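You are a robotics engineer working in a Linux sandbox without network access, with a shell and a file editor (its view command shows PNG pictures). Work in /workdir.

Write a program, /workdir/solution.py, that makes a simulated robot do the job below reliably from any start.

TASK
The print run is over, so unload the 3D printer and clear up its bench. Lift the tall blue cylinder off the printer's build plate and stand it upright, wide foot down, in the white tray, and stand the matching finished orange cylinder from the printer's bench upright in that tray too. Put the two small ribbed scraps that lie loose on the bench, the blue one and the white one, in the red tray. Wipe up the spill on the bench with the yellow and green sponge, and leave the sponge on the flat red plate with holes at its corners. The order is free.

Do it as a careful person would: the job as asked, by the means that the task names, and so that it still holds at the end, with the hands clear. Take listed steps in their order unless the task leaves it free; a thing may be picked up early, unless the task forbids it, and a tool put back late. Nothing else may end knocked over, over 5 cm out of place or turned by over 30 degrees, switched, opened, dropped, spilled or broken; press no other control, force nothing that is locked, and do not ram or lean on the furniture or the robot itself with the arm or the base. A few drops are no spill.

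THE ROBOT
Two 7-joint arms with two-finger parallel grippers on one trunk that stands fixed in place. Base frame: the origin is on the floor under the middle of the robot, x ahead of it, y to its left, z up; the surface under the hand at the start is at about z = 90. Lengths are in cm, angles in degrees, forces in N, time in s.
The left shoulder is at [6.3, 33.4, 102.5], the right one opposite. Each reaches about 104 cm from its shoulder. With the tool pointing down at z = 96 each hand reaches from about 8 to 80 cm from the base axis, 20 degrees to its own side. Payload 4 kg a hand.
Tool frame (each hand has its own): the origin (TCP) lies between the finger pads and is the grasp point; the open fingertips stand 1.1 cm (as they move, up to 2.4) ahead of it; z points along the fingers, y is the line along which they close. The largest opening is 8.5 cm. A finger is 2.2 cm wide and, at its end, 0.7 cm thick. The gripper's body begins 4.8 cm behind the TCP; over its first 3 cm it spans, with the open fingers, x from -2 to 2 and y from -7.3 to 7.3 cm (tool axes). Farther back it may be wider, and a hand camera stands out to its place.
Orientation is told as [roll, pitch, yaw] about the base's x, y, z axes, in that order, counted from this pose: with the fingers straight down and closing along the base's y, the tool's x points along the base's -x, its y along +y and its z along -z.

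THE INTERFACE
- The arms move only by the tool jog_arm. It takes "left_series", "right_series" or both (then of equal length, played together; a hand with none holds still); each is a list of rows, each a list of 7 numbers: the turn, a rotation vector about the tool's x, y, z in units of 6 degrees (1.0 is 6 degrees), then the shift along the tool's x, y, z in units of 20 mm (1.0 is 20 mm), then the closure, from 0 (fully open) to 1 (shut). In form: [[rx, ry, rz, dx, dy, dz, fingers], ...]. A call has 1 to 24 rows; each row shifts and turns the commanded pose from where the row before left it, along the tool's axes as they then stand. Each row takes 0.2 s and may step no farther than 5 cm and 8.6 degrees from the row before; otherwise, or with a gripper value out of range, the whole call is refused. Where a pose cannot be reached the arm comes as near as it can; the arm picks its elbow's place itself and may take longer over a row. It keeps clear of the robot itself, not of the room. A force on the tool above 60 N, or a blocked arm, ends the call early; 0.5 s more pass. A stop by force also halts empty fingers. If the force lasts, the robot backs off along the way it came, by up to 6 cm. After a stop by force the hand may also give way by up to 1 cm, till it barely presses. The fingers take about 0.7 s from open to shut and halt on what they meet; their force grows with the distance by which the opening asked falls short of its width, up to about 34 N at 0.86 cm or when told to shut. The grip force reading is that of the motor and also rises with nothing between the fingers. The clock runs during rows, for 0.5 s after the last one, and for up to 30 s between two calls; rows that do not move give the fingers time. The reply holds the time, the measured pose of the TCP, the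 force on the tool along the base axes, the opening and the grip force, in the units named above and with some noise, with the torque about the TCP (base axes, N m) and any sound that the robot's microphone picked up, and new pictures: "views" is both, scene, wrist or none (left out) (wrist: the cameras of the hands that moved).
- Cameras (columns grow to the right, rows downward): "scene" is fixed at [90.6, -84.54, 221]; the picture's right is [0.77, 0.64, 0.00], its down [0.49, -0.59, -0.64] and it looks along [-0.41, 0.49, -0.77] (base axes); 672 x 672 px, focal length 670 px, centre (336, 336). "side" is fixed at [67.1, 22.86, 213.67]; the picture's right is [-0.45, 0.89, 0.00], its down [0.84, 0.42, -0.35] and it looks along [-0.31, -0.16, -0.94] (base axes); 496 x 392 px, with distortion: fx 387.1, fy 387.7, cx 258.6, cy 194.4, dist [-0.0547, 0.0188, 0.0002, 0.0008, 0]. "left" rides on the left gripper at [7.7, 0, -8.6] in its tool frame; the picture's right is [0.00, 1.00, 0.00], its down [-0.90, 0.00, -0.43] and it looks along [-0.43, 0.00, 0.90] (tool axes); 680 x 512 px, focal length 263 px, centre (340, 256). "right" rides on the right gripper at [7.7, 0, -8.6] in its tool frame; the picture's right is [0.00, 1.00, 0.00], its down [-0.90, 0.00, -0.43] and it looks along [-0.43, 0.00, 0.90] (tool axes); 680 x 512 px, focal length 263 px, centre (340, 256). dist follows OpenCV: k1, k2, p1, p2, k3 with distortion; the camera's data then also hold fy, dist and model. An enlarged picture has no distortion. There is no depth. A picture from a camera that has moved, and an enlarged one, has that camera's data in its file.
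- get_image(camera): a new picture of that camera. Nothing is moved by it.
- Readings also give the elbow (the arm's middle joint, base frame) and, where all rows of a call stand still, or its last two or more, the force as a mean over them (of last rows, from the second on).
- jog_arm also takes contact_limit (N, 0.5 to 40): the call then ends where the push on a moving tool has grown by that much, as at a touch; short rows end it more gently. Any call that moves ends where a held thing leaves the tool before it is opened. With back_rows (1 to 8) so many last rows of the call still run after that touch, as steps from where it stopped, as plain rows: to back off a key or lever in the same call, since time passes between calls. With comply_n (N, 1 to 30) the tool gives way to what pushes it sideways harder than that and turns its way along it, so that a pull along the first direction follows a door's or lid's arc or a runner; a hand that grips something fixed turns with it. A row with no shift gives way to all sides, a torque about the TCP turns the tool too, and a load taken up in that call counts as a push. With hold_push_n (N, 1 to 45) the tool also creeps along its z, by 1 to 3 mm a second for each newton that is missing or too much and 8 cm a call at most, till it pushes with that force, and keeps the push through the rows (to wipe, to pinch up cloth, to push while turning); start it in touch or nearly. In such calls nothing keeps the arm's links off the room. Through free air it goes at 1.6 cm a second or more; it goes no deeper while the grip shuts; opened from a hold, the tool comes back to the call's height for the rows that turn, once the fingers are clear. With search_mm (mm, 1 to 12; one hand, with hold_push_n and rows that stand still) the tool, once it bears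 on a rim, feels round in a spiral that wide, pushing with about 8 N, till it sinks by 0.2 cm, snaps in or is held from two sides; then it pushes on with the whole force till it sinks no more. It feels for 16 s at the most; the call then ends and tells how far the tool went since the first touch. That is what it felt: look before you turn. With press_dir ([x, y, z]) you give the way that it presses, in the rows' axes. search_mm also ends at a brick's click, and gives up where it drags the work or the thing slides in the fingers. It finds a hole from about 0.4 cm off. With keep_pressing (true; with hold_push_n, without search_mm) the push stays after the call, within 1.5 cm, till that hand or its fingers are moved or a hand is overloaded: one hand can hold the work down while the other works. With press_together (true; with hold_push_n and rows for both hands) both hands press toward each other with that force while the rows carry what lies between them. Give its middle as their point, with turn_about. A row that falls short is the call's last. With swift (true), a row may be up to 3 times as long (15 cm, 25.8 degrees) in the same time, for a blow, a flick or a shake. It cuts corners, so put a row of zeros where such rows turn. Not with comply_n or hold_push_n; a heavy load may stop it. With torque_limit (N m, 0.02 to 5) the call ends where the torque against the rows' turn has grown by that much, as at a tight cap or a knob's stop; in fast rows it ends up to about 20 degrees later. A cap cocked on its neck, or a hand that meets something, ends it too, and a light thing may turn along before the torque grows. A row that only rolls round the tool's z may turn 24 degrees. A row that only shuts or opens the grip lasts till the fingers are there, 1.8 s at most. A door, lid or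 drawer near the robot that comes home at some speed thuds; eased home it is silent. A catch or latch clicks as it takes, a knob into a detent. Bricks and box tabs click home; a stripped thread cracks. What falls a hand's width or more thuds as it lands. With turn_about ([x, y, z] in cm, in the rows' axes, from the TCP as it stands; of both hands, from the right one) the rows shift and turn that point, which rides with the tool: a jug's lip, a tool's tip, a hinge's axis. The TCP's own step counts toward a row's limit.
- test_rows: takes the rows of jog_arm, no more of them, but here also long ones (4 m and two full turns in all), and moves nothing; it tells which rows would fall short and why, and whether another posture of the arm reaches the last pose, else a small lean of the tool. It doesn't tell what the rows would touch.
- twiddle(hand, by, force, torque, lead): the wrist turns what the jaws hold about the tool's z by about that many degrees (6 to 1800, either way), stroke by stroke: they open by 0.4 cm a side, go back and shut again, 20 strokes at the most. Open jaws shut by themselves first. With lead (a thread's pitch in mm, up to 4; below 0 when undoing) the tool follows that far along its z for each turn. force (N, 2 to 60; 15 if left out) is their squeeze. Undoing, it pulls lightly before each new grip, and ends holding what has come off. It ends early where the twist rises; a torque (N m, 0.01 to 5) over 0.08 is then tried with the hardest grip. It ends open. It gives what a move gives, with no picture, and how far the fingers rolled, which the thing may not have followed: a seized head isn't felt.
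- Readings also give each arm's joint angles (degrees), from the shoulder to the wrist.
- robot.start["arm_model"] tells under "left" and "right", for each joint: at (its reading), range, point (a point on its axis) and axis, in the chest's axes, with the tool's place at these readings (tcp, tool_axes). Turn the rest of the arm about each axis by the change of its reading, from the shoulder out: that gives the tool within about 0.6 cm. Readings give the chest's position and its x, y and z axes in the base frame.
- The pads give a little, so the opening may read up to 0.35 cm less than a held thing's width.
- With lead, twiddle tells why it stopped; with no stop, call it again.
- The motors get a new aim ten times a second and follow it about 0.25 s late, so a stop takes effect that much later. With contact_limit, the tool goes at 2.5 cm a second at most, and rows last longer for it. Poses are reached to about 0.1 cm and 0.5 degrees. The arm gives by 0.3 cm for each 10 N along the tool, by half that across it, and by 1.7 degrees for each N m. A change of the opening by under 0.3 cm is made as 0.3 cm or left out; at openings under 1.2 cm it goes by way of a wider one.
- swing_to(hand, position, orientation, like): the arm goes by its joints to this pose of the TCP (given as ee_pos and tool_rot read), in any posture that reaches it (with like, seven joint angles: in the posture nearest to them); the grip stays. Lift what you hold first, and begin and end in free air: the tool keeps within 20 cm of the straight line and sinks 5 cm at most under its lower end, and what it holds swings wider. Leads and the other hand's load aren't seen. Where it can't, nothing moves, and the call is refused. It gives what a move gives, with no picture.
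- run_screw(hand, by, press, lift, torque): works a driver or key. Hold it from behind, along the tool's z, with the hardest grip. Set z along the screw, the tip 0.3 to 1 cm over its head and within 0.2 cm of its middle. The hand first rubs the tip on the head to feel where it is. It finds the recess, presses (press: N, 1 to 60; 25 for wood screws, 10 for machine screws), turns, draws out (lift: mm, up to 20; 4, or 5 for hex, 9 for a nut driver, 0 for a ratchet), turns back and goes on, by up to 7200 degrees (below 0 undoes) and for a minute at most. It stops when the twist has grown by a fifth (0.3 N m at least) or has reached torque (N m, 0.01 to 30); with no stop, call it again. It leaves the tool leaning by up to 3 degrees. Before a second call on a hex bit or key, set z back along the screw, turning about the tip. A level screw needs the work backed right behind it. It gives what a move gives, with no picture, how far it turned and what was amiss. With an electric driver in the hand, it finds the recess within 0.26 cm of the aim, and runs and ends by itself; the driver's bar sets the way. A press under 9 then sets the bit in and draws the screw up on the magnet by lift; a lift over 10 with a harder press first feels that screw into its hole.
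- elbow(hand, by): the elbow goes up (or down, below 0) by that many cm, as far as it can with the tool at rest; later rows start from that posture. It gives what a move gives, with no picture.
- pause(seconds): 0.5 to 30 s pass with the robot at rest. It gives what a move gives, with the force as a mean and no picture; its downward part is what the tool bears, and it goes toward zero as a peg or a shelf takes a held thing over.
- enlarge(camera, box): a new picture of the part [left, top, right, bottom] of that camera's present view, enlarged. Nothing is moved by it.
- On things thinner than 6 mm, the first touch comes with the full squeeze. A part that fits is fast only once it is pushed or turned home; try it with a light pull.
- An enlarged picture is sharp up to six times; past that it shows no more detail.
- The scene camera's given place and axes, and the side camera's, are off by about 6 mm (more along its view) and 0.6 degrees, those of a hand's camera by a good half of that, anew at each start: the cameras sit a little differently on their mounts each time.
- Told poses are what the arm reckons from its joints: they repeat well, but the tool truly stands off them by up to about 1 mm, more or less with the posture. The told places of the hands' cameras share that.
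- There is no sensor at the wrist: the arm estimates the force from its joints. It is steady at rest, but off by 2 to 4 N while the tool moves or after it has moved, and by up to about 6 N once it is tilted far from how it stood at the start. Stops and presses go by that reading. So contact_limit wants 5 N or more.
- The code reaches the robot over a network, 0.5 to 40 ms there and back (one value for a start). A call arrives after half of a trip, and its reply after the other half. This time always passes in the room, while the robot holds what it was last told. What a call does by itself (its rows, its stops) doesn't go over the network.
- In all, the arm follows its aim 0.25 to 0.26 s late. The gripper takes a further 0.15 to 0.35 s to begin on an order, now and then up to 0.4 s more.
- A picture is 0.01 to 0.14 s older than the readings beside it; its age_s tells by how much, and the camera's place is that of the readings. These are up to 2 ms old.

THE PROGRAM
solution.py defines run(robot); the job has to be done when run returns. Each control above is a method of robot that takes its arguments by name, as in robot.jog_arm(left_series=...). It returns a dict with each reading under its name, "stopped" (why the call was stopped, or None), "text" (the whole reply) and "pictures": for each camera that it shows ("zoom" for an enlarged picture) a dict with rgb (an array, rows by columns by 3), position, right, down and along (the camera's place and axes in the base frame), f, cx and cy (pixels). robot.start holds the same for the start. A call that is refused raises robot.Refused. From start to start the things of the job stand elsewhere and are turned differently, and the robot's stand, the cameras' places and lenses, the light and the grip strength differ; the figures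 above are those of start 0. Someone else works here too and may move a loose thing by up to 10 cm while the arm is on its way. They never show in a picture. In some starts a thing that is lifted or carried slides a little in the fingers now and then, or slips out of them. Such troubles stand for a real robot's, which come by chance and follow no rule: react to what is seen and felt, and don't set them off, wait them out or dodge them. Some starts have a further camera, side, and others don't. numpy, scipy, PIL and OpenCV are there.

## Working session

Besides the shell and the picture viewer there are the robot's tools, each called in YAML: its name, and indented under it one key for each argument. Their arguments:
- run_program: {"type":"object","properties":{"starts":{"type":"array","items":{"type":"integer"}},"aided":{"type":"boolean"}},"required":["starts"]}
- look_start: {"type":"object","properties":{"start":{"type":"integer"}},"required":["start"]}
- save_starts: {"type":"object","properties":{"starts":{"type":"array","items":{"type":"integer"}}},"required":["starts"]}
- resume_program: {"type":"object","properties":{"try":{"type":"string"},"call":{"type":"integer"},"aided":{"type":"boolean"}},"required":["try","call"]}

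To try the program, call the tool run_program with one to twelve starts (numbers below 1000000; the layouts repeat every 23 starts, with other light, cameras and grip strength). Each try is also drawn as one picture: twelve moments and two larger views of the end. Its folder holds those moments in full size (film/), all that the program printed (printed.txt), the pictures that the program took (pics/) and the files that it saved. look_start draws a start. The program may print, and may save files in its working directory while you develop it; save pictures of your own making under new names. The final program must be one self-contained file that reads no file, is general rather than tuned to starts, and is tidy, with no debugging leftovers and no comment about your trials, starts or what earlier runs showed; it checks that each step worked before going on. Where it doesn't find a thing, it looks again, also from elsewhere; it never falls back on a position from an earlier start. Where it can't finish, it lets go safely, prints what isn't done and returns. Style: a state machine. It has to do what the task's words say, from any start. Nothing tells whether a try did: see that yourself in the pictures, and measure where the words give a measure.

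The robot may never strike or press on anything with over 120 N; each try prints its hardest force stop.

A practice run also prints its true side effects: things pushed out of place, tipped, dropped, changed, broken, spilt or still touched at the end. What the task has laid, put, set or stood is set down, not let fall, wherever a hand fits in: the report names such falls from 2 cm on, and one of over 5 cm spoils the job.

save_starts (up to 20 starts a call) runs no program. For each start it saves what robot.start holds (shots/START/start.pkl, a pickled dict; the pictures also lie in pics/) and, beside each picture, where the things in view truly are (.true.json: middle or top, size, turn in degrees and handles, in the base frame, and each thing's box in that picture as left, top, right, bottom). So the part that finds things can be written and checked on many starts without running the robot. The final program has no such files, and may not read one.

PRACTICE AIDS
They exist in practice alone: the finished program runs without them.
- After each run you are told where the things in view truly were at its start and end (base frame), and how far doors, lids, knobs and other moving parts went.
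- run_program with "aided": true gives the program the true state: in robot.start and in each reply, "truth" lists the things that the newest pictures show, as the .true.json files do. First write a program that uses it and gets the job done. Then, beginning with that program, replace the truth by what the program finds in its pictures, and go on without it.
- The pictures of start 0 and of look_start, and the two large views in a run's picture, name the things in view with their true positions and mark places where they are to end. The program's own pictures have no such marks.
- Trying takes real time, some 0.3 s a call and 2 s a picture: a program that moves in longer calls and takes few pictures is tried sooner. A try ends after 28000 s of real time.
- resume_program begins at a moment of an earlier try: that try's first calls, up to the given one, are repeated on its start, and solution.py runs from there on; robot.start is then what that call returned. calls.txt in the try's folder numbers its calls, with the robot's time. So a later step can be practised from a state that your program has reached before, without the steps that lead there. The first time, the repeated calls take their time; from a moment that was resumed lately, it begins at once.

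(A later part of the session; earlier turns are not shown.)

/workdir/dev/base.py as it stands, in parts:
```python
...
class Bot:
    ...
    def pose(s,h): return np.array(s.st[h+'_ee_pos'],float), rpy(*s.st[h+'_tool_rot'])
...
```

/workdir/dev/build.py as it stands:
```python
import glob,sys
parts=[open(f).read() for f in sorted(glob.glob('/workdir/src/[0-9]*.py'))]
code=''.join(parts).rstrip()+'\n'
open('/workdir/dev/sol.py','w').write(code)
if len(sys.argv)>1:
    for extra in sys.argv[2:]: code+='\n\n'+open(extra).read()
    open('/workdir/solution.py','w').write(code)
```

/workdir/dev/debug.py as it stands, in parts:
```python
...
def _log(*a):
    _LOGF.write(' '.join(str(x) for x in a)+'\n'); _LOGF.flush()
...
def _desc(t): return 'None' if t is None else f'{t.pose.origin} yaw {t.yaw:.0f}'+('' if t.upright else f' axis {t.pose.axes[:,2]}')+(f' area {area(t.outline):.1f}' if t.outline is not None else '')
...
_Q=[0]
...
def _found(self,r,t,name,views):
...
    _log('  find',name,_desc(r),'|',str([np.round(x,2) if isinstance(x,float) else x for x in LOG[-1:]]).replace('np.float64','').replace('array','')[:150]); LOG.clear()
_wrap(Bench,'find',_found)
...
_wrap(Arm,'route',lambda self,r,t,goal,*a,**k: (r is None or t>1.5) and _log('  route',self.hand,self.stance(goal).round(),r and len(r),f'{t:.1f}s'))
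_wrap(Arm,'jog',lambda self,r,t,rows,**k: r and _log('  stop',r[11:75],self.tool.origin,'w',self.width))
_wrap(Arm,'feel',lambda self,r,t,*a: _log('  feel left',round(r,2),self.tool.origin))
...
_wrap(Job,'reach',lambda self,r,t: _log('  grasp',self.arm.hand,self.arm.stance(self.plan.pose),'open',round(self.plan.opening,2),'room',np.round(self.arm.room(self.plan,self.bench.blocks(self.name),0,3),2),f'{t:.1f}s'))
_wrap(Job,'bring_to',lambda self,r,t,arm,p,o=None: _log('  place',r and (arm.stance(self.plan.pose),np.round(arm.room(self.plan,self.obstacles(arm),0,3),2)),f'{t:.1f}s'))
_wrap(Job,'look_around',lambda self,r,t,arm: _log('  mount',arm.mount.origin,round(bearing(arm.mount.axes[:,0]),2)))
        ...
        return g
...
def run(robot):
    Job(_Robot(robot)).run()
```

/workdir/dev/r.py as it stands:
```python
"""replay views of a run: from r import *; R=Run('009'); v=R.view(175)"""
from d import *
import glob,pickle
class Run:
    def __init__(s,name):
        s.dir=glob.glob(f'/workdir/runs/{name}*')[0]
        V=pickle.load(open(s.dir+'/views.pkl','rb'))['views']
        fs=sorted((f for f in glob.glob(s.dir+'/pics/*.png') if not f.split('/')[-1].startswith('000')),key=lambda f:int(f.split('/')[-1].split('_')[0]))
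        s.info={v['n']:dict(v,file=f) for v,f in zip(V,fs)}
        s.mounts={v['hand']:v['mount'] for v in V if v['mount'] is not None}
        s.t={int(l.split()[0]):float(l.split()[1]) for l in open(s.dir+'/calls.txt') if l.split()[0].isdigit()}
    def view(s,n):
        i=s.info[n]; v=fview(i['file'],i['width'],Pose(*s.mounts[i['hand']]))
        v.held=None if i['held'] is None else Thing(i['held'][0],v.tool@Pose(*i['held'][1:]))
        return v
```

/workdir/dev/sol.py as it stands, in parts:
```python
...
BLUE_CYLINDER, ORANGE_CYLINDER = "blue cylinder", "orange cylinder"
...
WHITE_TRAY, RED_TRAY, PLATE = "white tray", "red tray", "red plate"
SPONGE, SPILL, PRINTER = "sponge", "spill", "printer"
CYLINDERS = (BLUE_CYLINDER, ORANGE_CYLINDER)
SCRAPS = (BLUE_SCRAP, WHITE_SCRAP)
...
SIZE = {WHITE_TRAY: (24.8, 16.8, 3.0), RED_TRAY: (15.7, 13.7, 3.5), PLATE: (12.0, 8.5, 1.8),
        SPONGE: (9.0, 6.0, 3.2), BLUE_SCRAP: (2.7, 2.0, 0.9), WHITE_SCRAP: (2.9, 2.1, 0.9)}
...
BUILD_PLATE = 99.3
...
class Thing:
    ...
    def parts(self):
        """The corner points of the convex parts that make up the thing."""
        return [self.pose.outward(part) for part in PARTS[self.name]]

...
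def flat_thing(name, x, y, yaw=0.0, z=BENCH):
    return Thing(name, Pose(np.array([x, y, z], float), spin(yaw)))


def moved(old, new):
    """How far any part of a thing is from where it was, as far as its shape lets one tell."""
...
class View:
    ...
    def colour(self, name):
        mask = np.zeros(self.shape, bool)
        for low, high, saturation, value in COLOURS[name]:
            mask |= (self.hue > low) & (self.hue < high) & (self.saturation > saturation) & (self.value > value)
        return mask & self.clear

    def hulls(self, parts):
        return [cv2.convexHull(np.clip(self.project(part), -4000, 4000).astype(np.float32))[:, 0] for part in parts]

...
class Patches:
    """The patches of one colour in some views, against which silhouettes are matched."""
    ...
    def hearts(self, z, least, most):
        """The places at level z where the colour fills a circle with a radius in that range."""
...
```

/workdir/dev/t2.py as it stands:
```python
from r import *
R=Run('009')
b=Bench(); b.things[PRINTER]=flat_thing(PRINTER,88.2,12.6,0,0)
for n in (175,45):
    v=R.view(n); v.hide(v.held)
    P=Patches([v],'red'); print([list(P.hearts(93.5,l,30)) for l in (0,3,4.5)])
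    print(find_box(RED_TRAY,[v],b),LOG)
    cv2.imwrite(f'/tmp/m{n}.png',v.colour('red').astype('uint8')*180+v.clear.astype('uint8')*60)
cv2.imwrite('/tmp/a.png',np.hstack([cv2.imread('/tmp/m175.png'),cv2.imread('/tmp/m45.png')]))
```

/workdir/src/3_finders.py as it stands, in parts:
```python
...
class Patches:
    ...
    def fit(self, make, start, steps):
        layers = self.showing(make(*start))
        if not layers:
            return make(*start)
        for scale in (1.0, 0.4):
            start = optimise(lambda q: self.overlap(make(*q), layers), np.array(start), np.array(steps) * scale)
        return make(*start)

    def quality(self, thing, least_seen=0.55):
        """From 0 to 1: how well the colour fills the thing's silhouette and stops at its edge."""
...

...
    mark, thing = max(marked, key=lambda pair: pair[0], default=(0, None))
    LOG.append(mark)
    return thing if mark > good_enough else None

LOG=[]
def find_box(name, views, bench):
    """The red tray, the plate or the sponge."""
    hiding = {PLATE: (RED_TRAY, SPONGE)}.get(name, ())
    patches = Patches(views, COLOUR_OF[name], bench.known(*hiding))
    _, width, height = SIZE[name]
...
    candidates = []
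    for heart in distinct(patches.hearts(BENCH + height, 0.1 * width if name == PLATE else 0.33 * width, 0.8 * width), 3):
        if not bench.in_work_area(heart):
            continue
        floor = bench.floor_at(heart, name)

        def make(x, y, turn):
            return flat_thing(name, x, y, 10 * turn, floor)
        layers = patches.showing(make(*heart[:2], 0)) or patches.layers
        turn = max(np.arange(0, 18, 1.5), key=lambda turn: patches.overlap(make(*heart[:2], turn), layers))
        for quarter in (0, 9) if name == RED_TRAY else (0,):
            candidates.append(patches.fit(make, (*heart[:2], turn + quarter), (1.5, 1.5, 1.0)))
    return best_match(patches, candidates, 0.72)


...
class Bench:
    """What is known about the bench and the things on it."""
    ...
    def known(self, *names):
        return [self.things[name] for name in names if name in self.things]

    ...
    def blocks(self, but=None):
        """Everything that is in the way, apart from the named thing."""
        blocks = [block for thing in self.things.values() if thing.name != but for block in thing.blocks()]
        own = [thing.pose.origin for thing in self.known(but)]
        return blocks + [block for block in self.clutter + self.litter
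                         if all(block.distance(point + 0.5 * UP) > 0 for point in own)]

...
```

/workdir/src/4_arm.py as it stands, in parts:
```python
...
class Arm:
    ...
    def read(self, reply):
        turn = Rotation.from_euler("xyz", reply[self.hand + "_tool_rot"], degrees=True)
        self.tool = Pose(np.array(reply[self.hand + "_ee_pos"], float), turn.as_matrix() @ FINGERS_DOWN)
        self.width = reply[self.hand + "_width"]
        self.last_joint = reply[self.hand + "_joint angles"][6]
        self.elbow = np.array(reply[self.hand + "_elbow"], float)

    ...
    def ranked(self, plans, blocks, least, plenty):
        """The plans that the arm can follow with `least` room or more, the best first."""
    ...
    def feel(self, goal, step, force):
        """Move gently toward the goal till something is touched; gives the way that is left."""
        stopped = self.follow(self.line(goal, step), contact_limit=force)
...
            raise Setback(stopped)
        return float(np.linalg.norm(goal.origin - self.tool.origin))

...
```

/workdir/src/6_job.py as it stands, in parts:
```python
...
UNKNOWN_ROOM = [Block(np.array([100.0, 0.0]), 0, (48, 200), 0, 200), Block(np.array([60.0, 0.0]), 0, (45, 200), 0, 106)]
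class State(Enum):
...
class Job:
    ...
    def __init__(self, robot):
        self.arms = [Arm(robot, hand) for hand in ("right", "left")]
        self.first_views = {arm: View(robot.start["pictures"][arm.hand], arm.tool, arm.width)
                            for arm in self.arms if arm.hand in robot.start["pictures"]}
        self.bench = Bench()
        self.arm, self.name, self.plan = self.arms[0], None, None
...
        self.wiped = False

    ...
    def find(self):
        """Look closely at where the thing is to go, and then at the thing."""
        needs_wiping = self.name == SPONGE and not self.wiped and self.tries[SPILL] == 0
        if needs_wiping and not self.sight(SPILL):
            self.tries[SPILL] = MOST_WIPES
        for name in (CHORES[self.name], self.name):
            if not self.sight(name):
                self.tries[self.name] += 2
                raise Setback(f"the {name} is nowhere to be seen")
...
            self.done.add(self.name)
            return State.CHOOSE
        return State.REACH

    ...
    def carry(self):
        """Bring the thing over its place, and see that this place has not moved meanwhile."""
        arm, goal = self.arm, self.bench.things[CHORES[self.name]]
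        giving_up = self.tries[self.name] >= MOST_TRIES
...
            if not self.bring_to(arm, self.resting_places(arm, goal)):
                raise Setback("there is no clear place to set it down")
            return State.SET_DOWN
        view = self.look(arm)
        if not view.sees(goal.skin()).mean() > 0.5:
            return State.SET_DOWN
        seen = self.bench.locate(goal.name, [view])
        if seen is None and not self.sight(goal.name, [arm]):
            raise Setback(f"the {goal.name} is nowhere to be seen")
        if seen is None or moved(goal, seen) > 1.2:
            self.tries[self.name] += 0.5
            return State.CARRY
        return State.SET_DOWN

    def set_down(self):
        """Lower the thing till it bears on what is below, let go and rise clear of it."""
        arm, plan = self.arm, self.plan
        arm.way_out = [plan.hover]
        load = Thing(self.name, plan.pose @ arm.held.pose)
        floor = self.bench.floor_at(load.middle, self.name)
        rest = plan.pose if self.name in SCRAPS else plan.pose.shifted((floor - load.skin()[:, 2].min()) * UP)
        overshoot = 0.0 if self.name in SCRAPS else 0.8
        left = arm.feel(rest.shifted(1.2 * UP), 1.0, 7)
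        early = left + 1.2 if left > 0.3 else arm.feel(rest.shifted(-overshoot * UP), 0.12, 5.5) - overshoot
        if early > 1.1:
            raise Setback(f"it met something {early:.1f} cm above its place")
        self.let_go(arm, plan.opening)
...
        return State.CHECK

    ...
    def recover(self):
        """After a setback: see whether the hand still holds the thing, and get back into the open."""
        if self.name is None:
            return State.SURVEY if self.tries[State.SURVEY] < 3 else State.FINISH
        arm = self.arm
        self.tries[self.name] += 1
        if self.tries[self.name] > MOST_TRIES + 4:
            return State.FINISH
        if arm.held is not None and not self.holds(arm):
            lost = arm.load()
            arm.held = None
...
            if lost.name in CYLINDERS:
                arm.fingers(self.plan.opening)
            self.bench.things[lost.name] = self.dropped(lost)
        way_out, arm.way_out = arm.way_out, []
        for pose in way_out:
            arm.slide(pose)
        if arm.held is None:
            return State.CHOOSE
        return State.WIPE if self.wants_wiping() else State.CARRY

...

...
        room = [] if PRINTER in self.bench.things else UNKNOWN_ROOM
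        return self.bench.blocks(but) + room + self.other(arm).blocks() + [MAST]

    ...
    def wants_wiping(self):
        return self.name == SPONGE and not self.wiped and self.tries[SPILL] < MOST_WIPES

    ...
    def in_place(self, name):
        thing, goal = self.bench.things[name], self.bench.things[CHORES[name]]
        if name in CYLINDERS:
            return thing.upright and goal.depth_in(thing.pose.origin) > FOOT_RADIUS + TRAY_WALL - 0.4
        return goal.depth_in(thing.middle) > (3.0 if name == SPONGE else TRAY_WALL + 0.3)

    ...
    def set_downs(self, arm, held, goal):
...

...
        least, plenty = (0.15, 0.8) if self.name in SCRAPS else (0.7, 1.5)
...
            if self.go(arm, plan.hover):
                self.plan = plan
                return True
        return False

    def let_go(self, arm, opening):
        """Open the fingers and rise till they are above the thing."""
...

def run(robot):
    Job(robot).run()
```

View /tmp/a.png

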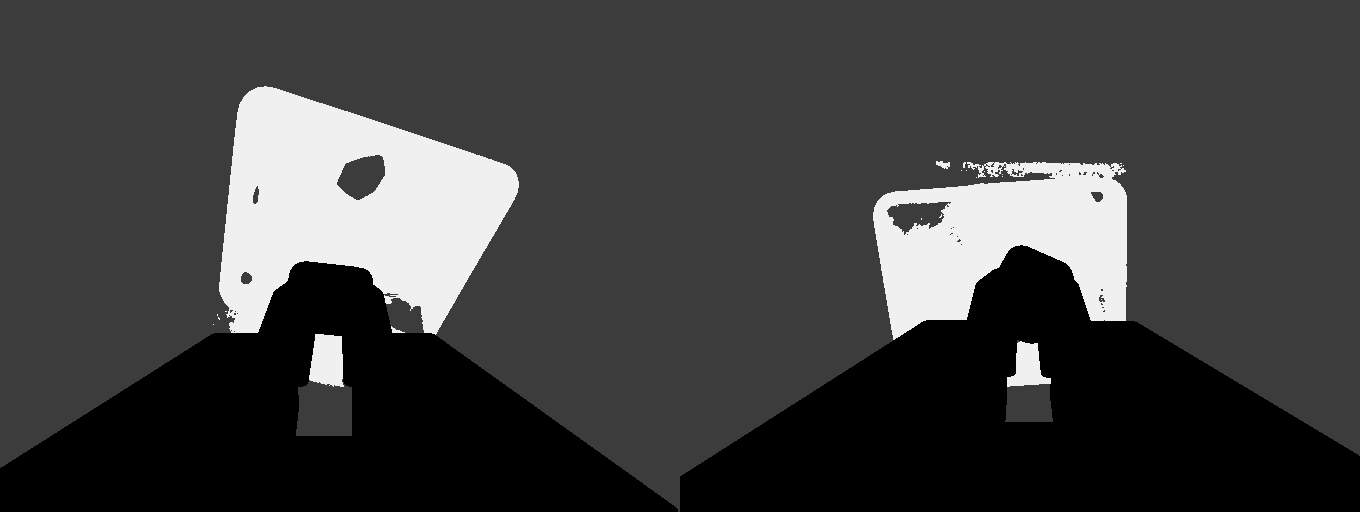

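```bash
cd /workdir && python3 - <<'E'
import re
def sub(f,a,b,n=1):
    s=open(f).read(); assert s.count(a)>=1,(f,a); open(f,'w').write(s.replace(a,b,n))
sub('src/4_arm.py','''if stopped and "contact" not in stopped.lower() and "touch" not in stopped.lower():''','''if stopped and "as much as was asked" not in stopped:''')
sub('src/3_finders.py','''def best_match(patches, candidates, good_enough):
    marked = [(patches.quality(thing), thing) for thing in candidates]''','''def best_match(patches, candidates, good_enough, least_seen=0.55):
    marked = [(patches.quality(thing, least_seen), thing) for thing in candidates]''')
sub('src/3_finders.py','''    _, width, height = SIZE[name]
    candidates = []
    for heart''','''    _, width, height = SIZE[name]
    for last in bench.known(name):
        refitted = patches.fit(lambda x, y, turn: flat_thing(name, x, y, 10 * turn, last.pose.origin[2]),
                               (*last.pose.origin[:2], last.yaw / 10), (0.6, 0.6, 0.4))
        if moved(last, refitted) < 2 and best_match(patches, [refitted], 0.8, least_seen=0.35):
            return refitted
    candidates = []
    for heart''')
sub('src/6_job.py','''    def obstacles(self, arm):
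        room = [] if PRINTER in self.bench.things else UNKNOWN_ROOM
        return self.bench.blocks() + room''','''    def obstacles(self, arm, but=None):
        room = [] if PRINTER in self.bench.things else UNKNOWN_ROOM
        return self.bench.blocks(but) + room''')
sub('src/6_job.py','''    def bring_to(self, arm, plans):
        least, plenty = (0.15, 0.8) if self.name in SCRAPS else (0.7, 1.5)
        for plan in itertools.islice(arm.ranked(plans, self.obstacles(arm), least, plenty), 8):''','''    def bring_to(self, arm, plans, onto=None):
        least, plenty = (0.15, 0.8) if self.name in SCRAPS else (0.7, 1.5)
        for plan in itertools.islice(arm.ranked(plans, self.obstacles(arm, but=onto), least, plenty), 8):''')
sub('src/6_job.py','''        if giving_up or not self.bring_to(arm, self.set_downs(arm, arm.held, goal)):''','''        onto = PLATE if goal.name == PLATE else None
        if giving_up or not self.bring_to(arm, self.set_downs(arm, arm.held, goal), onto):''')
sub('src/6_job.py','''        self.done, self.tries = set(), Counter()''','''        self.done, self.slipped, self.tries = set(), set(), Counter()''')
sub('src/6_job.py','''        if self.in_place(self.name) and not self.wants_wiping():
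            self.done.add(self.name)
            return State.CHOOSE
        return State.REACH''','''        if self.in_place(self.name) and not self.wants_wiping() and self.name not in self.slipped:
            self.done.add(self.name)
            return State.CHOOSE
        return State.REACH''')
sub('src/6_job.py','''            arm.held = None
            if lost.name in CYLINDERS:''','''            arm.held = None
            self.slipped.add(lost.name)
            if lost.name in CYLINDERS:''')
sub('src/6_job.py','''        self.let_go(arm, plan.opening)
        return State.CHECK''','''        self.let_go(arm, plan.opening)
        self.slipped.discard(self.name)
        return State.CHECK''')
sub('dev/debug.py',"lambda self,r,t,arm,p: _log('  place'","lambda self,r,t,arm,p,o=None: _log('  place'")
sub('dev/debug.py',"_log('  stop',r,self.tool.origin","_log('  stop',r[11:75],self.tool.origin")
sub('dev/debug.py',"""    _log('  find',name,""","""    if _Q[0]: LOG.clear(); return
    _log('  find',name,""")
sub('dev/debug.py',"def _found(","""_Q=[0]
_nm=Bench.note_moves
def _note_moves(self,view,but):
    old=dict(self.things); _Q[0]=1
    try: _nm(self,view,but)
    finally: _Q[0]=0
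    for n,t in self.things.items():
        if old.get(n) is not t: _log('  MOVED',n,_desc(old[n]),'->',_desc(t))
Bench.note_moves=_note_moves
def _found(""")
sub('dev/debug.py',"def run(robot):","""def print(*a):
    import builtins
    _log('PRINT',*a); s=' '.join(map(str,a)); builtins.print(s if s.startswith('Not') else s[:70])
def run(robot):""")
E
python3 dev/build.py x dev/debug.py && python3 dev/t2.py
```

```text
[[array([63.19, 16.67, 93.5 ]), array([49.83, 14.74, 93.5 ])], [array([49.83, 14.74, 93.5 ])], []]
None [0]
[[array([47.67, 13.51, 93.5 ]), array([55.91, 19.47, 93.5 ]), array([60.97, 18.64, 93.5 ])], [array([55.91, 19.47, 93.5 ])], []]
None [0, 0]
```

run_program:
  starts: [4,1]

```text
start 4: the program ran to its end; ended at 715 s after 548 calls; force stops 0; side effects: stray scrap was dropped, not set down; support scrap was let fall 7 cm into its place; picture: runs/010_start4/film.png
truly, at the start (base frame, cm): blue cylinder middle [88.3, 12.7, 106.1], turned -92.0 degrees; finished parts tray top [46.8, -11.3, 90.3], turned 176.0 degrees; printed cylinder middle [43.4, -27.4, 96.8], turned 173.0 degrees; support scrap middle [63.5, 24.1, 90.5], turned 58.0 degrees; scrap tray middle [53.0, 15.0, 91.7], turned 94.0 degrees; support scrap middle [29.7, -17.5, 90.5], turned -50.0 degrees; sponge middle [31.5, 33.1, 91.6]; printed base plate middle [39.7, 51.8, 90.9], turned 74.0 degrees; finished parts tray middle [46.8, -11.3, 91.5], turned 176.0 degrees; printer print button middle [66.9, -12.1, 105.2], slid to -0.0 (shut 0.0, open 0.2); printer heat button middle [66.9, -15.3, 105.2], slid to -0.0 (shut 0.0, open 0.2); printer home button middle [66.9, -12.1, 102.4], slid to -0.0 (shut 0.0, open 0.2); printer purge button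 middle [66.9, -18.5, 105.2], slid to -0.0 (shut 0.0, open 0.2); printer bed out button middle [66.9, -15.3, 102.4], slid to -0.0 (shut 0.0, open 0.2); support scrap middle [49.2, 14.2, 90.9], turned 158.0 degrees; printer stop button middle [66.9, -18.5, 102.4], slid to -0.0 (shut 0.0, open 0.2)
truly, at the end (base frame, cm): blue cylinder middle [88.3, 12.7, 106.1], turned -92.0 degrees; finished parts tray top [46.8, -11.3, 90.3], turned 176.0 degrees; printed cylinder middle [41.3, -10.9, 97.2], turned -177.0 degrees; support scrap middle [50.4, 16.4, 90.9], turned -126.0 degrees; scrap tray middle [53.1, 15.0, 91.7], turned 94.0 degrees; support scrap middle [54.1, 14.8, 90.9], turned 20.0 degrees; sponge middle [39.9, 51.9, 93.4]; printed base plate middle [39.7, 51.8, 90.9], turned 74.0 degrees
truly, parts that move: printer print button slides from 0 (shut) to 2 (open) mm: -0 at the start, -0 to -0 on the way, -0 at the end; printer heat button slides from 0 (shut) to 2 (open) mm: -0 at the start, -0 to -0 on the way, -0 at the end; printer home button slides from 0 (shut) to 2 (open) mm: -0 at the start, -0 to -0 on the way, -0 at the end; printer purge button slides from 0 (shut) to 2 (open) mm: -0 at the start, -0 to -0 on the way, -0 at the end; printer bed out button slides from 0 (shut) to 2 (open) mm: -0 at the start, -0 to -0 on the way, -0 at the end; printer stop button slides from 0 (shut) to 2 (open) mm: -0 at the start, -0 to -0 on the way, -0 at the end; printer gantry slides from 0 (shut) to 162 (open) mm: 0 at the start, 0 to 0 on the way, 0 at the end; printer unload button slides from 0 (shut) to 2 (open) mm: -0 at the start, -0 to -0 on the way, -0 at the end
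carry (blue scrap): stopped in row 18 (left hand): the held thing left
grip (blue scrap): the hand met something on its way in
grip (blue scrap): the hand met something on its way in
find (blue cylinder): the blue cylinder is nowhere to be seen
grip (blue scrap): the hand met something on its way in
grip (blue scrap): the hand met something on its way in
grip (blue scrap): the hand met something on its way in
find (blue cylinder): the blue cylinder is nowhere to be seen
grip (blue scrap): the hand met something on its way in
grip (blue scrap): the hand met something on its way in
grip (blue scrap): the hand met something on its way in
find (blue cylinder): the blue cylinder is nowhere to be seen
find (sponge): the red plate is nowhere to be seen
find (sponge): the red plate is nowhere to be seen
find (sponge): the red plate is nowhere to be seen
Not done: the blue scrap is not in the red tray; the sponge is not on the red plate; the blue cylinder is not in the white tray.

start 1: the program ran to its end; ended at 577 s after 456 calls; force stops 0; side effects: none; picture: runs/010_start1/film.png
truly, at the start (base frame, cm): blue cylinder middle [83.3, 2.7, 106.1], turned -92.0 degrees; finished parts tray top [32.5, -16.3, 90.3], turned 131.0 degrees; printed cylinder middle [35.2, -48.6, 96.8], turned -73.0 degrees; support scrap middle [56.0, -11.7, 90.5], turned 65.0 degrees; scrap tray middle [45.0, 7.0, 91.7], turned -90.0 degrees; support scrap middle [26.5, -35.9, 90.5], turned -110.0 degrees; sponge middle [27.1, 20.7, 91.6]; printed base plate middle [46.7, 24.5, 90.9], turned -177.0 degrees; printer heat button middle [61.9, -25.3, 105.2], slid to -0.0 (shut 0.0, open 0.2); printer purge button middle [61.9, -28.5, 105.2], slid to -0.0 (shut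 0.0, open 0.2); printer print button middle [61.9, -22.1, 105.2], slid to -0.0 (shut 0.0, open 0.2); printer bed out button middle [61.9, -25.3, 102.4], slid to -0.0 (shut 0.0, open 0.2); printer stop button middle [61.9, -28.5, 102.4], slid to -0.0 (shut 0.0, open 0.2); printer home button middle [61.9, -22.1, 102.4], slid to -0.0 (shut 0.0, open 0.2); cable chain middle [65.5, 8.7, 122.9], slid to 0.0 (shut 0.0, open 5.2); support scrap middle [41.6, 2.9, 90.9], turned 20.0 degrees
truly, at the end (base frame, cm): blue cylinder middle [83.3, 2.7, 106.1], turned -92.0 degrees; finished parts tray top [32.5, -16.3, 90.3], turned 131.0 degrees; printed cylinder middle [28.6, -11.8, 97.2], turned 0.0 degrees; support scrap middle [46.6, 3.3, 90.9], turned -12.0 degrees; scrap tray middle [45.0, 7.0, 91.7], turned -90.0 degrees; support scrap middle [43.5, 7.2, 90.9], turned 20.0 degrees; sponge middle [46.4, 24.4, 93.4]; printed base plate middle [46.7, 24.5, 90.9], turned -177.0 degrees
truly, parts that move: printer heat button slides from 0 (shut) to 2 (open) mm: -0 at the start, -0 to -0 on the way, -0 at the end; printer purge button slides from 0 (shut) to 2 (open) mm: -0 at the start, -0 to -0 on the way, -0 at the end; printer print button slides from 0 (shut) to 2 (open) mm: -0 at the start, -0 to -0 on the way, -0 at the end; printer bed out button slides from 0 (shut) to 2 (open) mm: -0 at the start, -0 to -0 on the way, -0 at the end; printer stop button slides from 0 (shut) to 2 (open) mm: -0 at the start, -0 to -0 on the way, -0 at the end; printer home button slides from 0 (shut) to 2 (open) mm: -0 at the start, -0 to -0 on the way, -0 at the end; cable chain slides from 0 (shut) to 52 (open) mm: 0 at the start, 0 to 0 on the way, 0 at the end; printer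 gantry slides from 0 (shut) to 162 (open) mm: 0 at the start, 0 to 0 on the way, 0 at the end
find (blue cylinder): the blue cylinder is nowhere to be seen
find (blue cylinder): the blue cylinder is nowhere to be seen
find (blue cylinder): the blue cylinder is nowhere to be seen
find (sponge): the red plate is nowhere to be seen
find (sponge): the red plate is nowhere to be seen
find (sponge): the red plate is nowhere to be seen
Not done: the sponge is not on the red plate; the blue cylinder is not in the white tray.
```

```bash
cd /workdir/runs/010_start4 && cut -c1-190 log.txt | sed -n '22,150p'
```

```text
  clutter [([62.0, 37.0], [1.2, 1.1]), ([60.0, -28.0], [2.8, 1.5]), ([61.0, 70.0], [4.3, 5.4])]
== CHOOSE None call 21 cpu 3
== FIND white scrap call 21 cpu 3
 look 026_left [ 53.  18. 117.  98.   0.  -0.] w 8.52
  find red tray [53.09 14.89 90.  ] yaw 95 | [(0.91)]
  litter [([56.5, 19.6], [1.8, 1.1]), ([49.5, 14.2], [1.3, 1.8]), ([49.7, 10.1], [0.5, 0.7])]
 look 031_right [ 33. -19. 110. 312.  -0.   0.] w 8.52
  find white scrap [ 29.7  -17.54  90.  ] yaw 137 area 5.0 | [[((3.2), ([ 30., -18.]), 5.0)]]
== REACH white scrap call 31 cpu 4
  fingers 4.2 4.25
  grasp right [ 29.68 -17.56  92.58 105.82   0.     0.  ] open 4.2 room 1.25 0.1s
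== GRIP white scrap call 35 cpu 4
 look 036_right [ 30. -18. 100. 106.   0.   0.] w 4.25
  find white scrap [ 29.97 -17.73  90.  ] yaw 128 area 4.1 | [[((3.4), ([ 30., -18.]), 4.1)]]
  feel left 0.04 [ 29.97 -17.72  92.61]
  fingers 0 1.39
== CARRY white scrap call 42 cpu 4
  place (array([ 53.72,  14.78,  93.65, 151.26,  14.1 ,   5.13]), np.float64(0.89)) 0.3s
 look 045_right [ 54.  15. 100. 151.  14.   5.] w 1.39
  find red tray [53.13 15.03 90.  ] yaw 95 | [(0.88)]
== SET_DOWN white scrap call 45 cpu 4
  feel left 0.06 [53.68 14.74 94.87]
  feel left 0.11 [53.78 14.87 93.69]
  fingers 2.59 2.57
== CHECK white scrap call 49 cpu 4
 look 055_left [ 55.  19. 110.  96.   0.   0.] w 8.52
  find white scrap [54.09 14.7  90.38] yaw 15 area 4.9 | [[((3.0), ([62., 22.]), 5.0), ((3.3), ([54., 15.]), 4.9)]]
== CHOOSE white scrap call 55 cpu 5
== FIND blue scrap call 55 cpu 5
 look 058_left [ 54.  18. 116.  98.  -0.   0.] w 8.52
  find red tray [53.12 14.87 90.  ] yaw 95 | [(0.89)]
  litter [([56.4, 19.5], [1.8, 1.1]), ([54.1, 14.7], [1.6, 1.2]), ([49.5, 14.0], [1.3, 1.6]), ([49.6, 10.1], [0.6, 0.8])]
 look 061_left [ 57.  29. 108. 138.  12. -10.] w 8.52
  find blue scrap [63.6 24.2 90. ] yaw 50 area 4.0 | [[((3.0), ([64., 24.]), 4.0)]]
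== REACH blue scrap call 61 cpu 5
  fingers 4.53 4.51
  grasp left [ 63.36  24.33  92.72 336.62   8.66  -5.  ] open 4.53 room 0.55 2.9s
== GRIP blue scrap call 65 cpu 8
 look 066_left [ 62.  25. 100. 336.   9.  -5.] w 4.51
  find blue scrap [63.34 24.24 90.  ] yaw 71 area 4.5 | [[((3.5), ([63., 24.]), 4.5)]]
  feel left 0.09 [63.06 24.38 92.8 ]
  fingers 0 1.8
== CARRY blue scrap call 72 cpu 8
  stop row 18 (left hand): the held thing left the tool; the commanded  [ 52.56  19.64 100.25] w 0.0
!! SETBACK stopped in row 18 (left hand): the held thing left the tool; the commanded pose is now the measured one
PRINT carry (blue scrap): stopped in row 18 (left hand): the held thing left the tool; the commanded pose is now the measured one
== RECOVER blue scrap call 75 cpu 10
== CHOOSE blue scrap call 76 cpu 10
== FIND blue scrap call 76 cpu 10
 look 079_left [ 51.  18. 117. 139.   0.  -0.] w 0.0
  find red tray [53.18 14.92 90.  ] yaw 95 | [(0.88)]
  litter [([56.5, 19.6], [1.9, 1.0]), ([51.1, 16.3], [3.0, 3.5]), ([54.2, 14.7], [1.6, 1.2])]
 look 082_left [ 51.  22. 110. 133.   0.   0.] w 0.0
  find blue scrap [50.42 16.39 90.38] yaw 62 area 4.4 | [[((3.2), ([50., 16.]), 4.4)]]
== REACH blue scrap call 82 cpu 11
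  fingers 4.64 4.63
  grasp left [ 50.42  16.41  92.96 190.78   0.     0.  ] open 4.64 room 0.94 0.7s
== GRIP blue scrap call 85 cpu 11
 look 086_left [ 50.  16. 100. 191.  -0.   0.] w 4.63
  find blue scrap [50.3  16.51 90.38] yaw 47 area 4.6 | [[((3.5), ([50., 17.]), 4.6)]]
  stop row 6 (left hand): the force on the tool changed by as much as w [50.33 16.54 93.44] w 4.63
  feel left 0.48 [50.33 16.54 93.44]
!! SETBACK the hand met something on its way in
PRINT grip (blue scrap): the hand met something on its way in
== RECOVER blue scrap call 88 cpu 11
== CHOOSE blue scrap call 89 cpu 11
== FIND blue scrap call 89 cpu 11
 look 092_left [ 50.  16. 117. 181.   0.  -0.] w 4.63
  find red tray [53.11 15.1  90.  ] yaw 95 | [(0.9)]
  litter [([50.1, 16.3], [3.4, 2.0]), ([52.9, 18.7], [1.0, 1.9]), ([54.2, 14.8], [1.5, 1.3]), ([56.5, 19.8], [1.8, 1.2])]
 look 095_left [ 47.  18. 111. 180.   0.  -0.] w 4.63
  find blue scrap [50.48 16.49 90.38] yaw 70 area 4.3 | [[((3.1), ([50., 16.]), 4.3)]]
== REACH blue scrap call 95 cpu 12
  fingers 4.47 4.63
  grasp left [50.1  16.34 92.96 40.99  0.    0.  ] open 4.47 room 0.37 4.5s
== GRIP blue scrap call 98 cpu 17
 look 099_left [ 50.  16. 100.  41.  -0.  -0.] w 4.63
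  find blue scrap [50.47 16.4  90.38] yaw 61 area 4.5 | [[((3.5), ([50., 16.]), 4.5)]]
  stop row 6 (left hand): the force on the tool changed by as much as w [50.14 16.27 93.46] w 4.39
  feel left 0.5 [50.14 16.27 93.46]
!! SETBACK the hand met something on its way in
PRINT grip (blue scrap): the hand met something on its way in
== RECOVER blue scrap call 101 cpu 17
== CHOOSE blue scrap call 102 cpu 17
== FIND sponge call 102 cpu 17
 look 105_left [ 37.  19. 112.  45.  -0.   0.] w 4.39
  find spill [33.38 18.38 90.  ] yaw 0 area 45.6 | []
 look 108_left [ 41.  55. 114.  47.  -0.   0.] w 4.39
  find red plate [39.72 51.68 90.  ] yaw 73 | [(0.97)]
 look 111_left [ 33.  36. 113.  54.   0.   0.] w 4.39
  find sponge [31.44 32.97 90.  ] yaw 152 | [(0.96)]
== REACH sponge call 111 cpu 18
  fingers 8.5 8.52
  grasp left [ 31.44  32.97  93.   152.21   0.     0.  ] open 8.5 room 3.0 0.0s
== GRIP sponge call 114 cpu 18
 look 115_left [ 31.  33. 102. 152.  -0.   0.] w 8.52
  find sponge [31.61 33.1  90.  ] yaw 152 | [(0.93)]
  feel left 0.06 [31.6  33.07 93.05]
  fingers 4.9 5.04
 look 122_left [ 32.  33. 102. 152.   0.   0.] w 4.99
  in hand (array([0.1 , 0.  , 0.34]), array([-0., -1., -0.])) [0.84 0.9 ]
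== WIPE sponge call 122 cpu 18
  stop row 12 (left hand): the force on the tool changed by as much as  [35.44 24.31 93.29] w 5.04
  feel left 0.49 [35.44 24.31 93.29]
  stroke [35.38 24.34 93.51] [31.88 11.3  93.51]
  stop row 13 (left hand): the force on the tool changed by as much as  [35.42 24.31 93.31] w 5.04
  feel left 0.51 [35.42 24.31 93.31]
  stroke [35.38 24.34 93.51] [31.88 11.3  93.51]
 look 139_left [ 27.  21. 112. 192.   0.   0.] w 4.99
  in hand (array([ 0.03,  0.  , -0.08]), array([0., 0., 0.])) [0.94 0.95]
  clean True [array([0.  , 0.  , 0.01, 0.01])]
== CARRY sponge call 139 cpu 19
  place (array([39.77, 51.82, 95.22, 42.93, -0.74, -1.41]), np.float64(0.0)) 0.0s
 look 142_left [40. 52. 99. 43. -1. -1.] w 4.99
  in hand (array([ 0.02, -0.  ,  0.11]), array([-0., -1., -0.])) [0.95 0.96]
== SET_DOWN sponge call 142 cpu 19
  feel left 0.06 [39.78 51.77 96.66]
  feel left 0.23 [39.86 51.86 94.85]
  fingers 7.6 7.63
== CHECK sponge call 146 cpu 19
 look 149_left [ 40.  55. 115.  47.  -0.  -0.] w 7.63
  find sponge [39.87 51.72 91.8 ] yaw 73 | [(0.97)]
== CHOOSE sponge call 149 cpu 19
== FIND blue cylinder call 149 cpu 19
 look 154_right [ 37. -15. 120. 166.  14.   5.] w 2.57
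  find white tray [ 46.75 -11.23  90.  ] yaw 176 | [(np.float32(0.1), (1.0), (1.0), ([14, 14, 14, 14]))]
 look 158_right [ 58.  13. 124. 298.  62.   0.] w 2.57
  find blue cylinder None | [0]
 look 161_right [ 58.  -9. 120. 300.  13.  16.] w 2.57
```

```bash
cd /workdir && grep -n "look\|FIND\|find red plate" runs/010_start4/log.txt | tail -32 | cut -c1-120; cat > dev/t2.py <<'E'
from r import *
R=Run('010_start4')
b=Bench(); b.things[PRINTER]=flat_thing(PRINTER,88.2,12.6,0,0)
v=R.view(158)
P=Patches([v],'blue'); print([list(P.hearts(101.3,l,30)) for l in (0,1.4)])
t=flat_thing(BLUE_CYLINDER,88.3,12.7,0,BUILD_PLATE)
print(P.quality(t,.2))
im=cv2.imread(R.info[158]['file']); 
for h in v.hulls(t.parts()): cv2.polylines(im,[h.astype(np.int32)],True,(0,255,0))
m=cv2.cvtColor(v.colour('blue').astype('uint8')*180+v.clear.astype('uint8')*60,cv2.COLOR_GRAY2BGR)
cv2.imwrite('/tmp/a.png',np.hstack([im,m]))
E
python3 dev/t2.py
```

```text
437: look 491_right [ 43. -53. 122. 328.   0.   0.] w 6.07
438:  find red plate None | [0]
439: look 494_right [ 53. -55. 120. 313.  19.   3.] w 6.07
440:  find red plate None | [0]
445:== FIND sponge call 494 cpu 50
446: look 499_left [ 37.  50. 114. 170.   0.   0.] w 4.68
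447:  find red plate None | [0]
448: look 502_left [ 38.  51. 122. 169.   0.  -0.] w 4.68
449:  find red plate None | [0]
450: look 505_left [ 40.  50. 121. 173.  -0.  -0.] w 4.68
451:  find red plate None | [(0.0)]
452: look 508_left [ 54.  47. 120. 184.  14.   5.] w 4.68
453:  find red plate None | [0]
454: look 511_left [ 40.  25. 122. 194.   1.   0.] w 4.68
455:  find red plate None | [(0.0)]
456: look 514_left [ 53.  25. 120. 192.  14.  -0.] w 4.68
457:  find red plate None | [(0.0)]
458: look 517_left [ 34.   7. 120. 184.  12.  -9.] w 4.68
459:  find red plate None | [(0.0)]
460: look 520_left [ 54.   4. 120. 193.  14.  -5.] w 4.68
461:  find red plate None | [(0.0)]
462: look 525_right [ 44. -27. 122. 310.   0.   0.] w 6.07
463:  find red plate None | [0]
464: look 528_right [ 56. -23. 121. 321.  17.  -6.] w 6.07
465:  find red plate None | [(0.0)]
466: look 531_right [ 43. -53. 121. 328.   0.   0.] w 6.07
467:  find red plate None | [0]
468: look 534_right [ 53. -55. 120. 313.  19.   4.] w 6.07
469:  find red plate None | [0]
475: look 537_right [ 42. -21. 120. 311.  13.  15.] w 6.07
478: look 543_left [ 54.  18. 117.  98.  -0.  -0.] w 4.68
482: look 546_left [ 34.  22. 112. 103.   0.   0.] w 4.68
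[[array([159.18,   2.9 , 101.3 ]), array([132.  ,  13.15, 101.3 ])], [array([132.  ,  13.15, 101.3 ])]]
0.8843821076573162
```

View /tmp/a.png

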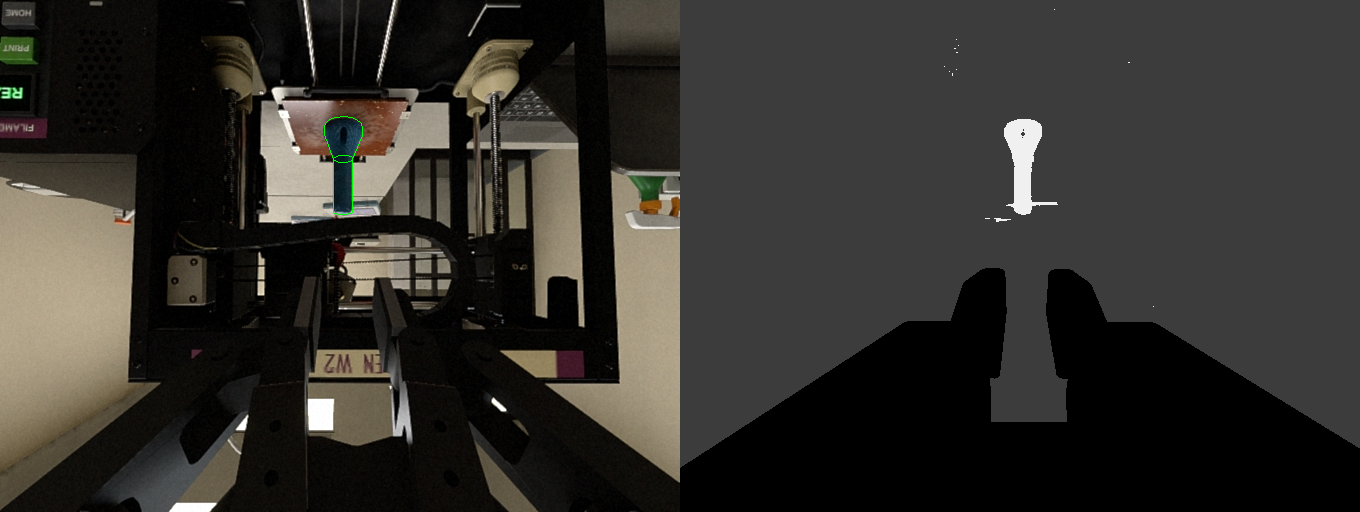

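```bash
cd /workdir && awk '/== FIND orange/{p=1} p{print} /== CHECK orange/{c=1} c&&/CHOOSE/{exit}' runs/010_start4/log.txt | cut -c1-170; echo; awk '/== FIND blue cyl/{exit} {print}' runs/010_start1/log.txt | cut -c1-170 | sed -n '9,200p' | grep -v "^ look\|^== CHOOSE"
```

```text
== FIND orange cylinder call 198 cpu 22
 look 201_right [ 42. -20. 120. 310.  13.  15.] w 2.57
  find white tray [ 46.71 -11.54  90.  ] yaw 175 | [(np.float32(0.1), (1.0), (1.0), ([14, 14, 14, 14]))]
 look 204_right [ 46. -30. 121. 315.   0.  -0.] w 2.57
  find orange cylinder [ 43.24 -27.51  90.  ] yaw 0 | [(0.84)]
== REACH orange cylinder call 204 cpu 23
  fingers 7.5 7.49
  grasp right [ 43.24 -27.51 100.6   50.89   0.     0.  ] open 7.5 room 3.0 0.0s
== GRIP orange cylinder call 208 cpu 23
 look 209_right [ 43. -27. 110.  51.   0.  -0.] w 7.49
  find orange cylinder [ 43.34 -27.62  90.  ] yaw 0 | [(0.86)]
 look 211_right [ 43. -28. 107.  51.   0.   0.] w 7.49
  find orange cylinder [ 43.31 -27.63  90.  ] yaw 0 | [(0.87)]
  feel left 0.04 [ 43.29 -27.64 100.63]
  fingers 0 3.07
== CARRY orange cylinder call 217 cpu 23
  place (array([ 41.23, -11.08, 101.05,  37.25,   0.31,  -0.32]), np.float64(2.75)) 0.0s
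 look 220_right [ 41. -11. 106.  37.   0.  -1.] w 3.07
  in hand (array([ 0.26, -0.  ,  0.48]), array([ 5., -3.,  0.])) [0.82 0.92]
  find white tray [ 46.83 -11.67  90.  ] yaw 176 | [(np.float32(0.069), (0.75), (1.0), ([14,  0, 14, 14]))]
== SET_DOWN orange cylinder call 220 cpu 23
  feel left 0.14 [ 41.31 -11.13 103.09]
  stop row 17 (right hand): the force on the tool changed by as much as [ 41.14 -11.1  101.45] w 3.07
  feel left 0.47 [ 41.14 -11.1  101.45]
  fingers 6.0 6.07
== CHECK orange cylinder call 224 cpu 23
 look 227_right [ 42.  -8. 122.  44.   0.  -0.] w 6.07
  MOVED blue cylinder [ 85.83  11.31 102.35] yaw -153 axis [ 0.88  0.46 -0.12] -> [89.25 12.95 99.3 ] yaw 0
  find orange cylinder [ 41.34 -10.91  90.38] yaw 0 | [(0.85)]
== CHOOSE orange cylinder call 227 cpu 24

  mount [ 0.15  0.17 -0.81] -0.07
  find printer [83.07  2.63  0.  ] yaw 0 | [([2.58, 2.11, 1.  , 1.  ])]
  find printer [82.97  2.71  0.  ] yaw 0 | [([2.59, 2.13, 1.  , 1.  ])]
  find red tray [44.78  7.12 90.  ] yaw 90 | [(0.95)]
  find sponge [26.99 20.79 90.  ] yaw 91 | [(0.96)]
  find red plate [46.66 24.55 90.  ] yaw 3 | [(0.94)]
  find white tray [ 32.31 -16.17  90.  ] yaw 131 | [(np.float32(0.09), (1.0), (1.0), ([14, 14, 14, 14]))]
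  find blue cylinder None | [(0.0)]
  find orange cylinder [ 35.03 -48.5   90.  ] yaw 0 | [(0.89)]
  find spill [28.41  7.87 90.  ] yaw 0 area 47.0 | []
  find blue scrap [ 55.69 -12.04  90.  ] yaw 64 area 4.5 | [[((2.3), ([ 56., -12.]), 3.8), ((2.8), ([ 56., -12.]), 4.5)]]
  find white scrap [ 26.39 -35.83  90.  ] yaw 64 area 4.8 | [[((2.9), ([ 26., -36.]), 4.8), ((2.8), ([ 26., -36.]), 4.4)]]
  clutter [([57.0, 28.0], [1.2, 1.1]), ([55.0, -38.0], [3.0, 1.5]), ([56.0, 60.0], [3.9, 5.4])]
== FIND white scrap call 21 cpu 3
  find red tray [44.83  7.24 90.  ] yaw 90 | [(0.94)]
  litter [([41.1, 2.8], [1.8, 1.1]), ([48.5, 7.6], [1.5, 1.3])]
  find white scrap [ 26.51 -35.75  90.  ] yaw 73 area 4.6 | [[((3.2), ([ 27., -36.]), 4.6)]]
== REACH white scrap call 27 cpu 4
  fingers 4.12 4.13
  grasp right [ 26.59 -35.48  92.72  64.23  -3.42  -9.4 ] open 4.12 room 3.0 0.2s
== GRIP white scrap call 31 cpu 4
  find white scrap [ 26.42 -35.95  90.  ] yaw 70 area 4.9 | [[((3.6), ([ 26., -36.]), 4.9)]]
  feel left 0.01 [ 26.51 -35.69  92.72]
  fingers 0 1.39
== CARRY white scrap call 38 cpu 4
  place (array([ 43.75,   7.29,  93.71, 153.07,   0.  ,   0.  ]), np.float64(0.96)) 0.1s
  find red tray [45.24  7.13 90.  ] yaw 90 | [(0.91)]
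== SET_DOWN white scrap call 42 cpu 4
  feel left 0.09 [43.73  7.2  94.9 ]
  feel left 0.04 [43.73  7.26 93.73]
  fingers 2.59 2.57
== CHECK white scrap call 46 cpu 4
  find white scrap [43.67  7.32 90.38] yaw 21 area 4.7 | [[((3.3), ([44.,  7.]), 4.7)]]
== FIND blue scrap call 49 cpu 5
  find red tray [45.24  7.13 90.  ] yaw 90 | [(0.94)]
  litter [([41.6, 2.6], [1.5, 1.3]), ([42.6, 10.2], [1.5, 1.3]), ([43.8, 7.2], [1.6, 1.2]), ([48.9, 7.6], [1.4, 1.7])]
  find blue scrap [ 56.08 -11.62  90.  ] yaw 65 area 4.1 | [[((3.1), ([ 56., -12.]), 4.1)]]
== REACH blue scrap call 55 cpu 6
  fingers 4.6 4.63
  grasp right [ 56.06 -11.64  92.58 297.06   0.     0.  ] open 4.6 room 0.82 0.3s
== GRIP blue scrap call 59 cpu 6
  find blue scrap [ 55.86 -11.59  90.  ] yaw 67 area 4.5 | [[((3.5), ([ 56., -12.]), 4.5)]]
  feel left 0.08 [ 55.83 -11.54  92.55]
  fingers 0 1.8
== CARRY blue scrap call 66 cpu 6
  place (array([ 46.55,   4.14,  93.62, 212.91,  -2.6 , -14.77]), np.float64(0.64)) 2.3s
  find red tray [45.05  7.36 90.  ] yaw 90 | [(0.92)]
== SET_DOWN blue scrap call 69 cpu 9
  feel left 0.11 [46.57  4.16 94.92]
  feel left 0.03 [46.56  4.16 93.64]
  fingers 3.0 3.0
== CHECK blue scrap call 73 cpu 9
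  find blue scrap [46.41  3.6  90.38] yaw 171 area 3.8 | [[((2.9), ([46.,  4.]), 3.8)]]
== FIND sponge call 76 cpu 9
  find spill [28.63  8.57 90.  ] yaw 0 area 47.8 | []
  find red plate [46.58 24.43 90.  ] yaw 3 | [(0.98)]
  find sponge [26.96 20.68 90.  ] yaw 91 | [(0.97)]
== REACH sponge call 88 cpu 10
  fingers 8.5 8.52
  grasp left [ 26.96  20.68  93.   122.39   0.     0.  ] open 8.5 room 3.0 0.0s
== GRIP sponge call 90 cpu 10
  find sponge [27.07 20.57 90.  ] yaw 91 | [(0.94)]
  feel left 0.06 [27.07 20.53 93.04]
  fingers 4.9 4.99
  in hand (array([0.09, 0.  , 0.49]), array([ 0., -1.,  0.])) [0.89 0.96]
== WIPE sponge call 98 cpu 10
  stop row 12 (left hand): the force on the tool changed by as much as  [30.28  3.63 93.22] w 5.04
  feel left 0.28 [30.28  3.63 93.22]
  stroke [30.31  3.64 93.64] [27.33 14.75 93.64]
  stop row 11 (left hand): the force on the tool changed by as much as  [28.37  3.12 93.24] w 5.09
  feel left 0.3 [28.37  3.12 93.24]
  stroke [28.37  3.12 93.64] [25.4  14.23 93.64]
  in hand (array([ 0.08,  0.  , -0.07]), array([-0.,  0., -0.])) [0.95 0.96]
  clean True [array([0.  , 0.01, 0.01, 0.02])]
== CARRY sponge call 115 cpu 11
  place (array([ 46.45,  24.42,  95.37, 196.04,   1.11,   0.26]), np.float64(0.0)) 0.0s
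  in hand (array([-0.16,  0.  ,  0.02]), array([-0.,  1., -0.])) [0.94 0.95]
== SET_DOWN sponge call 119 cpu 11
  feel left 0.07 [46.38 24.42 96.64]
  stop row 17 (left hand): the force on the tool changed by as much as  [46.51 24.39 94.93] w 5.09
  feel left 0.29 [46.51 24.39 94.93]
  fingers 7.6 7.68
== CHECK sponge call 123 cpu 11
  find sponge [46.45 24.46 91.8 ] yaw -176 | [(0.98)]
```

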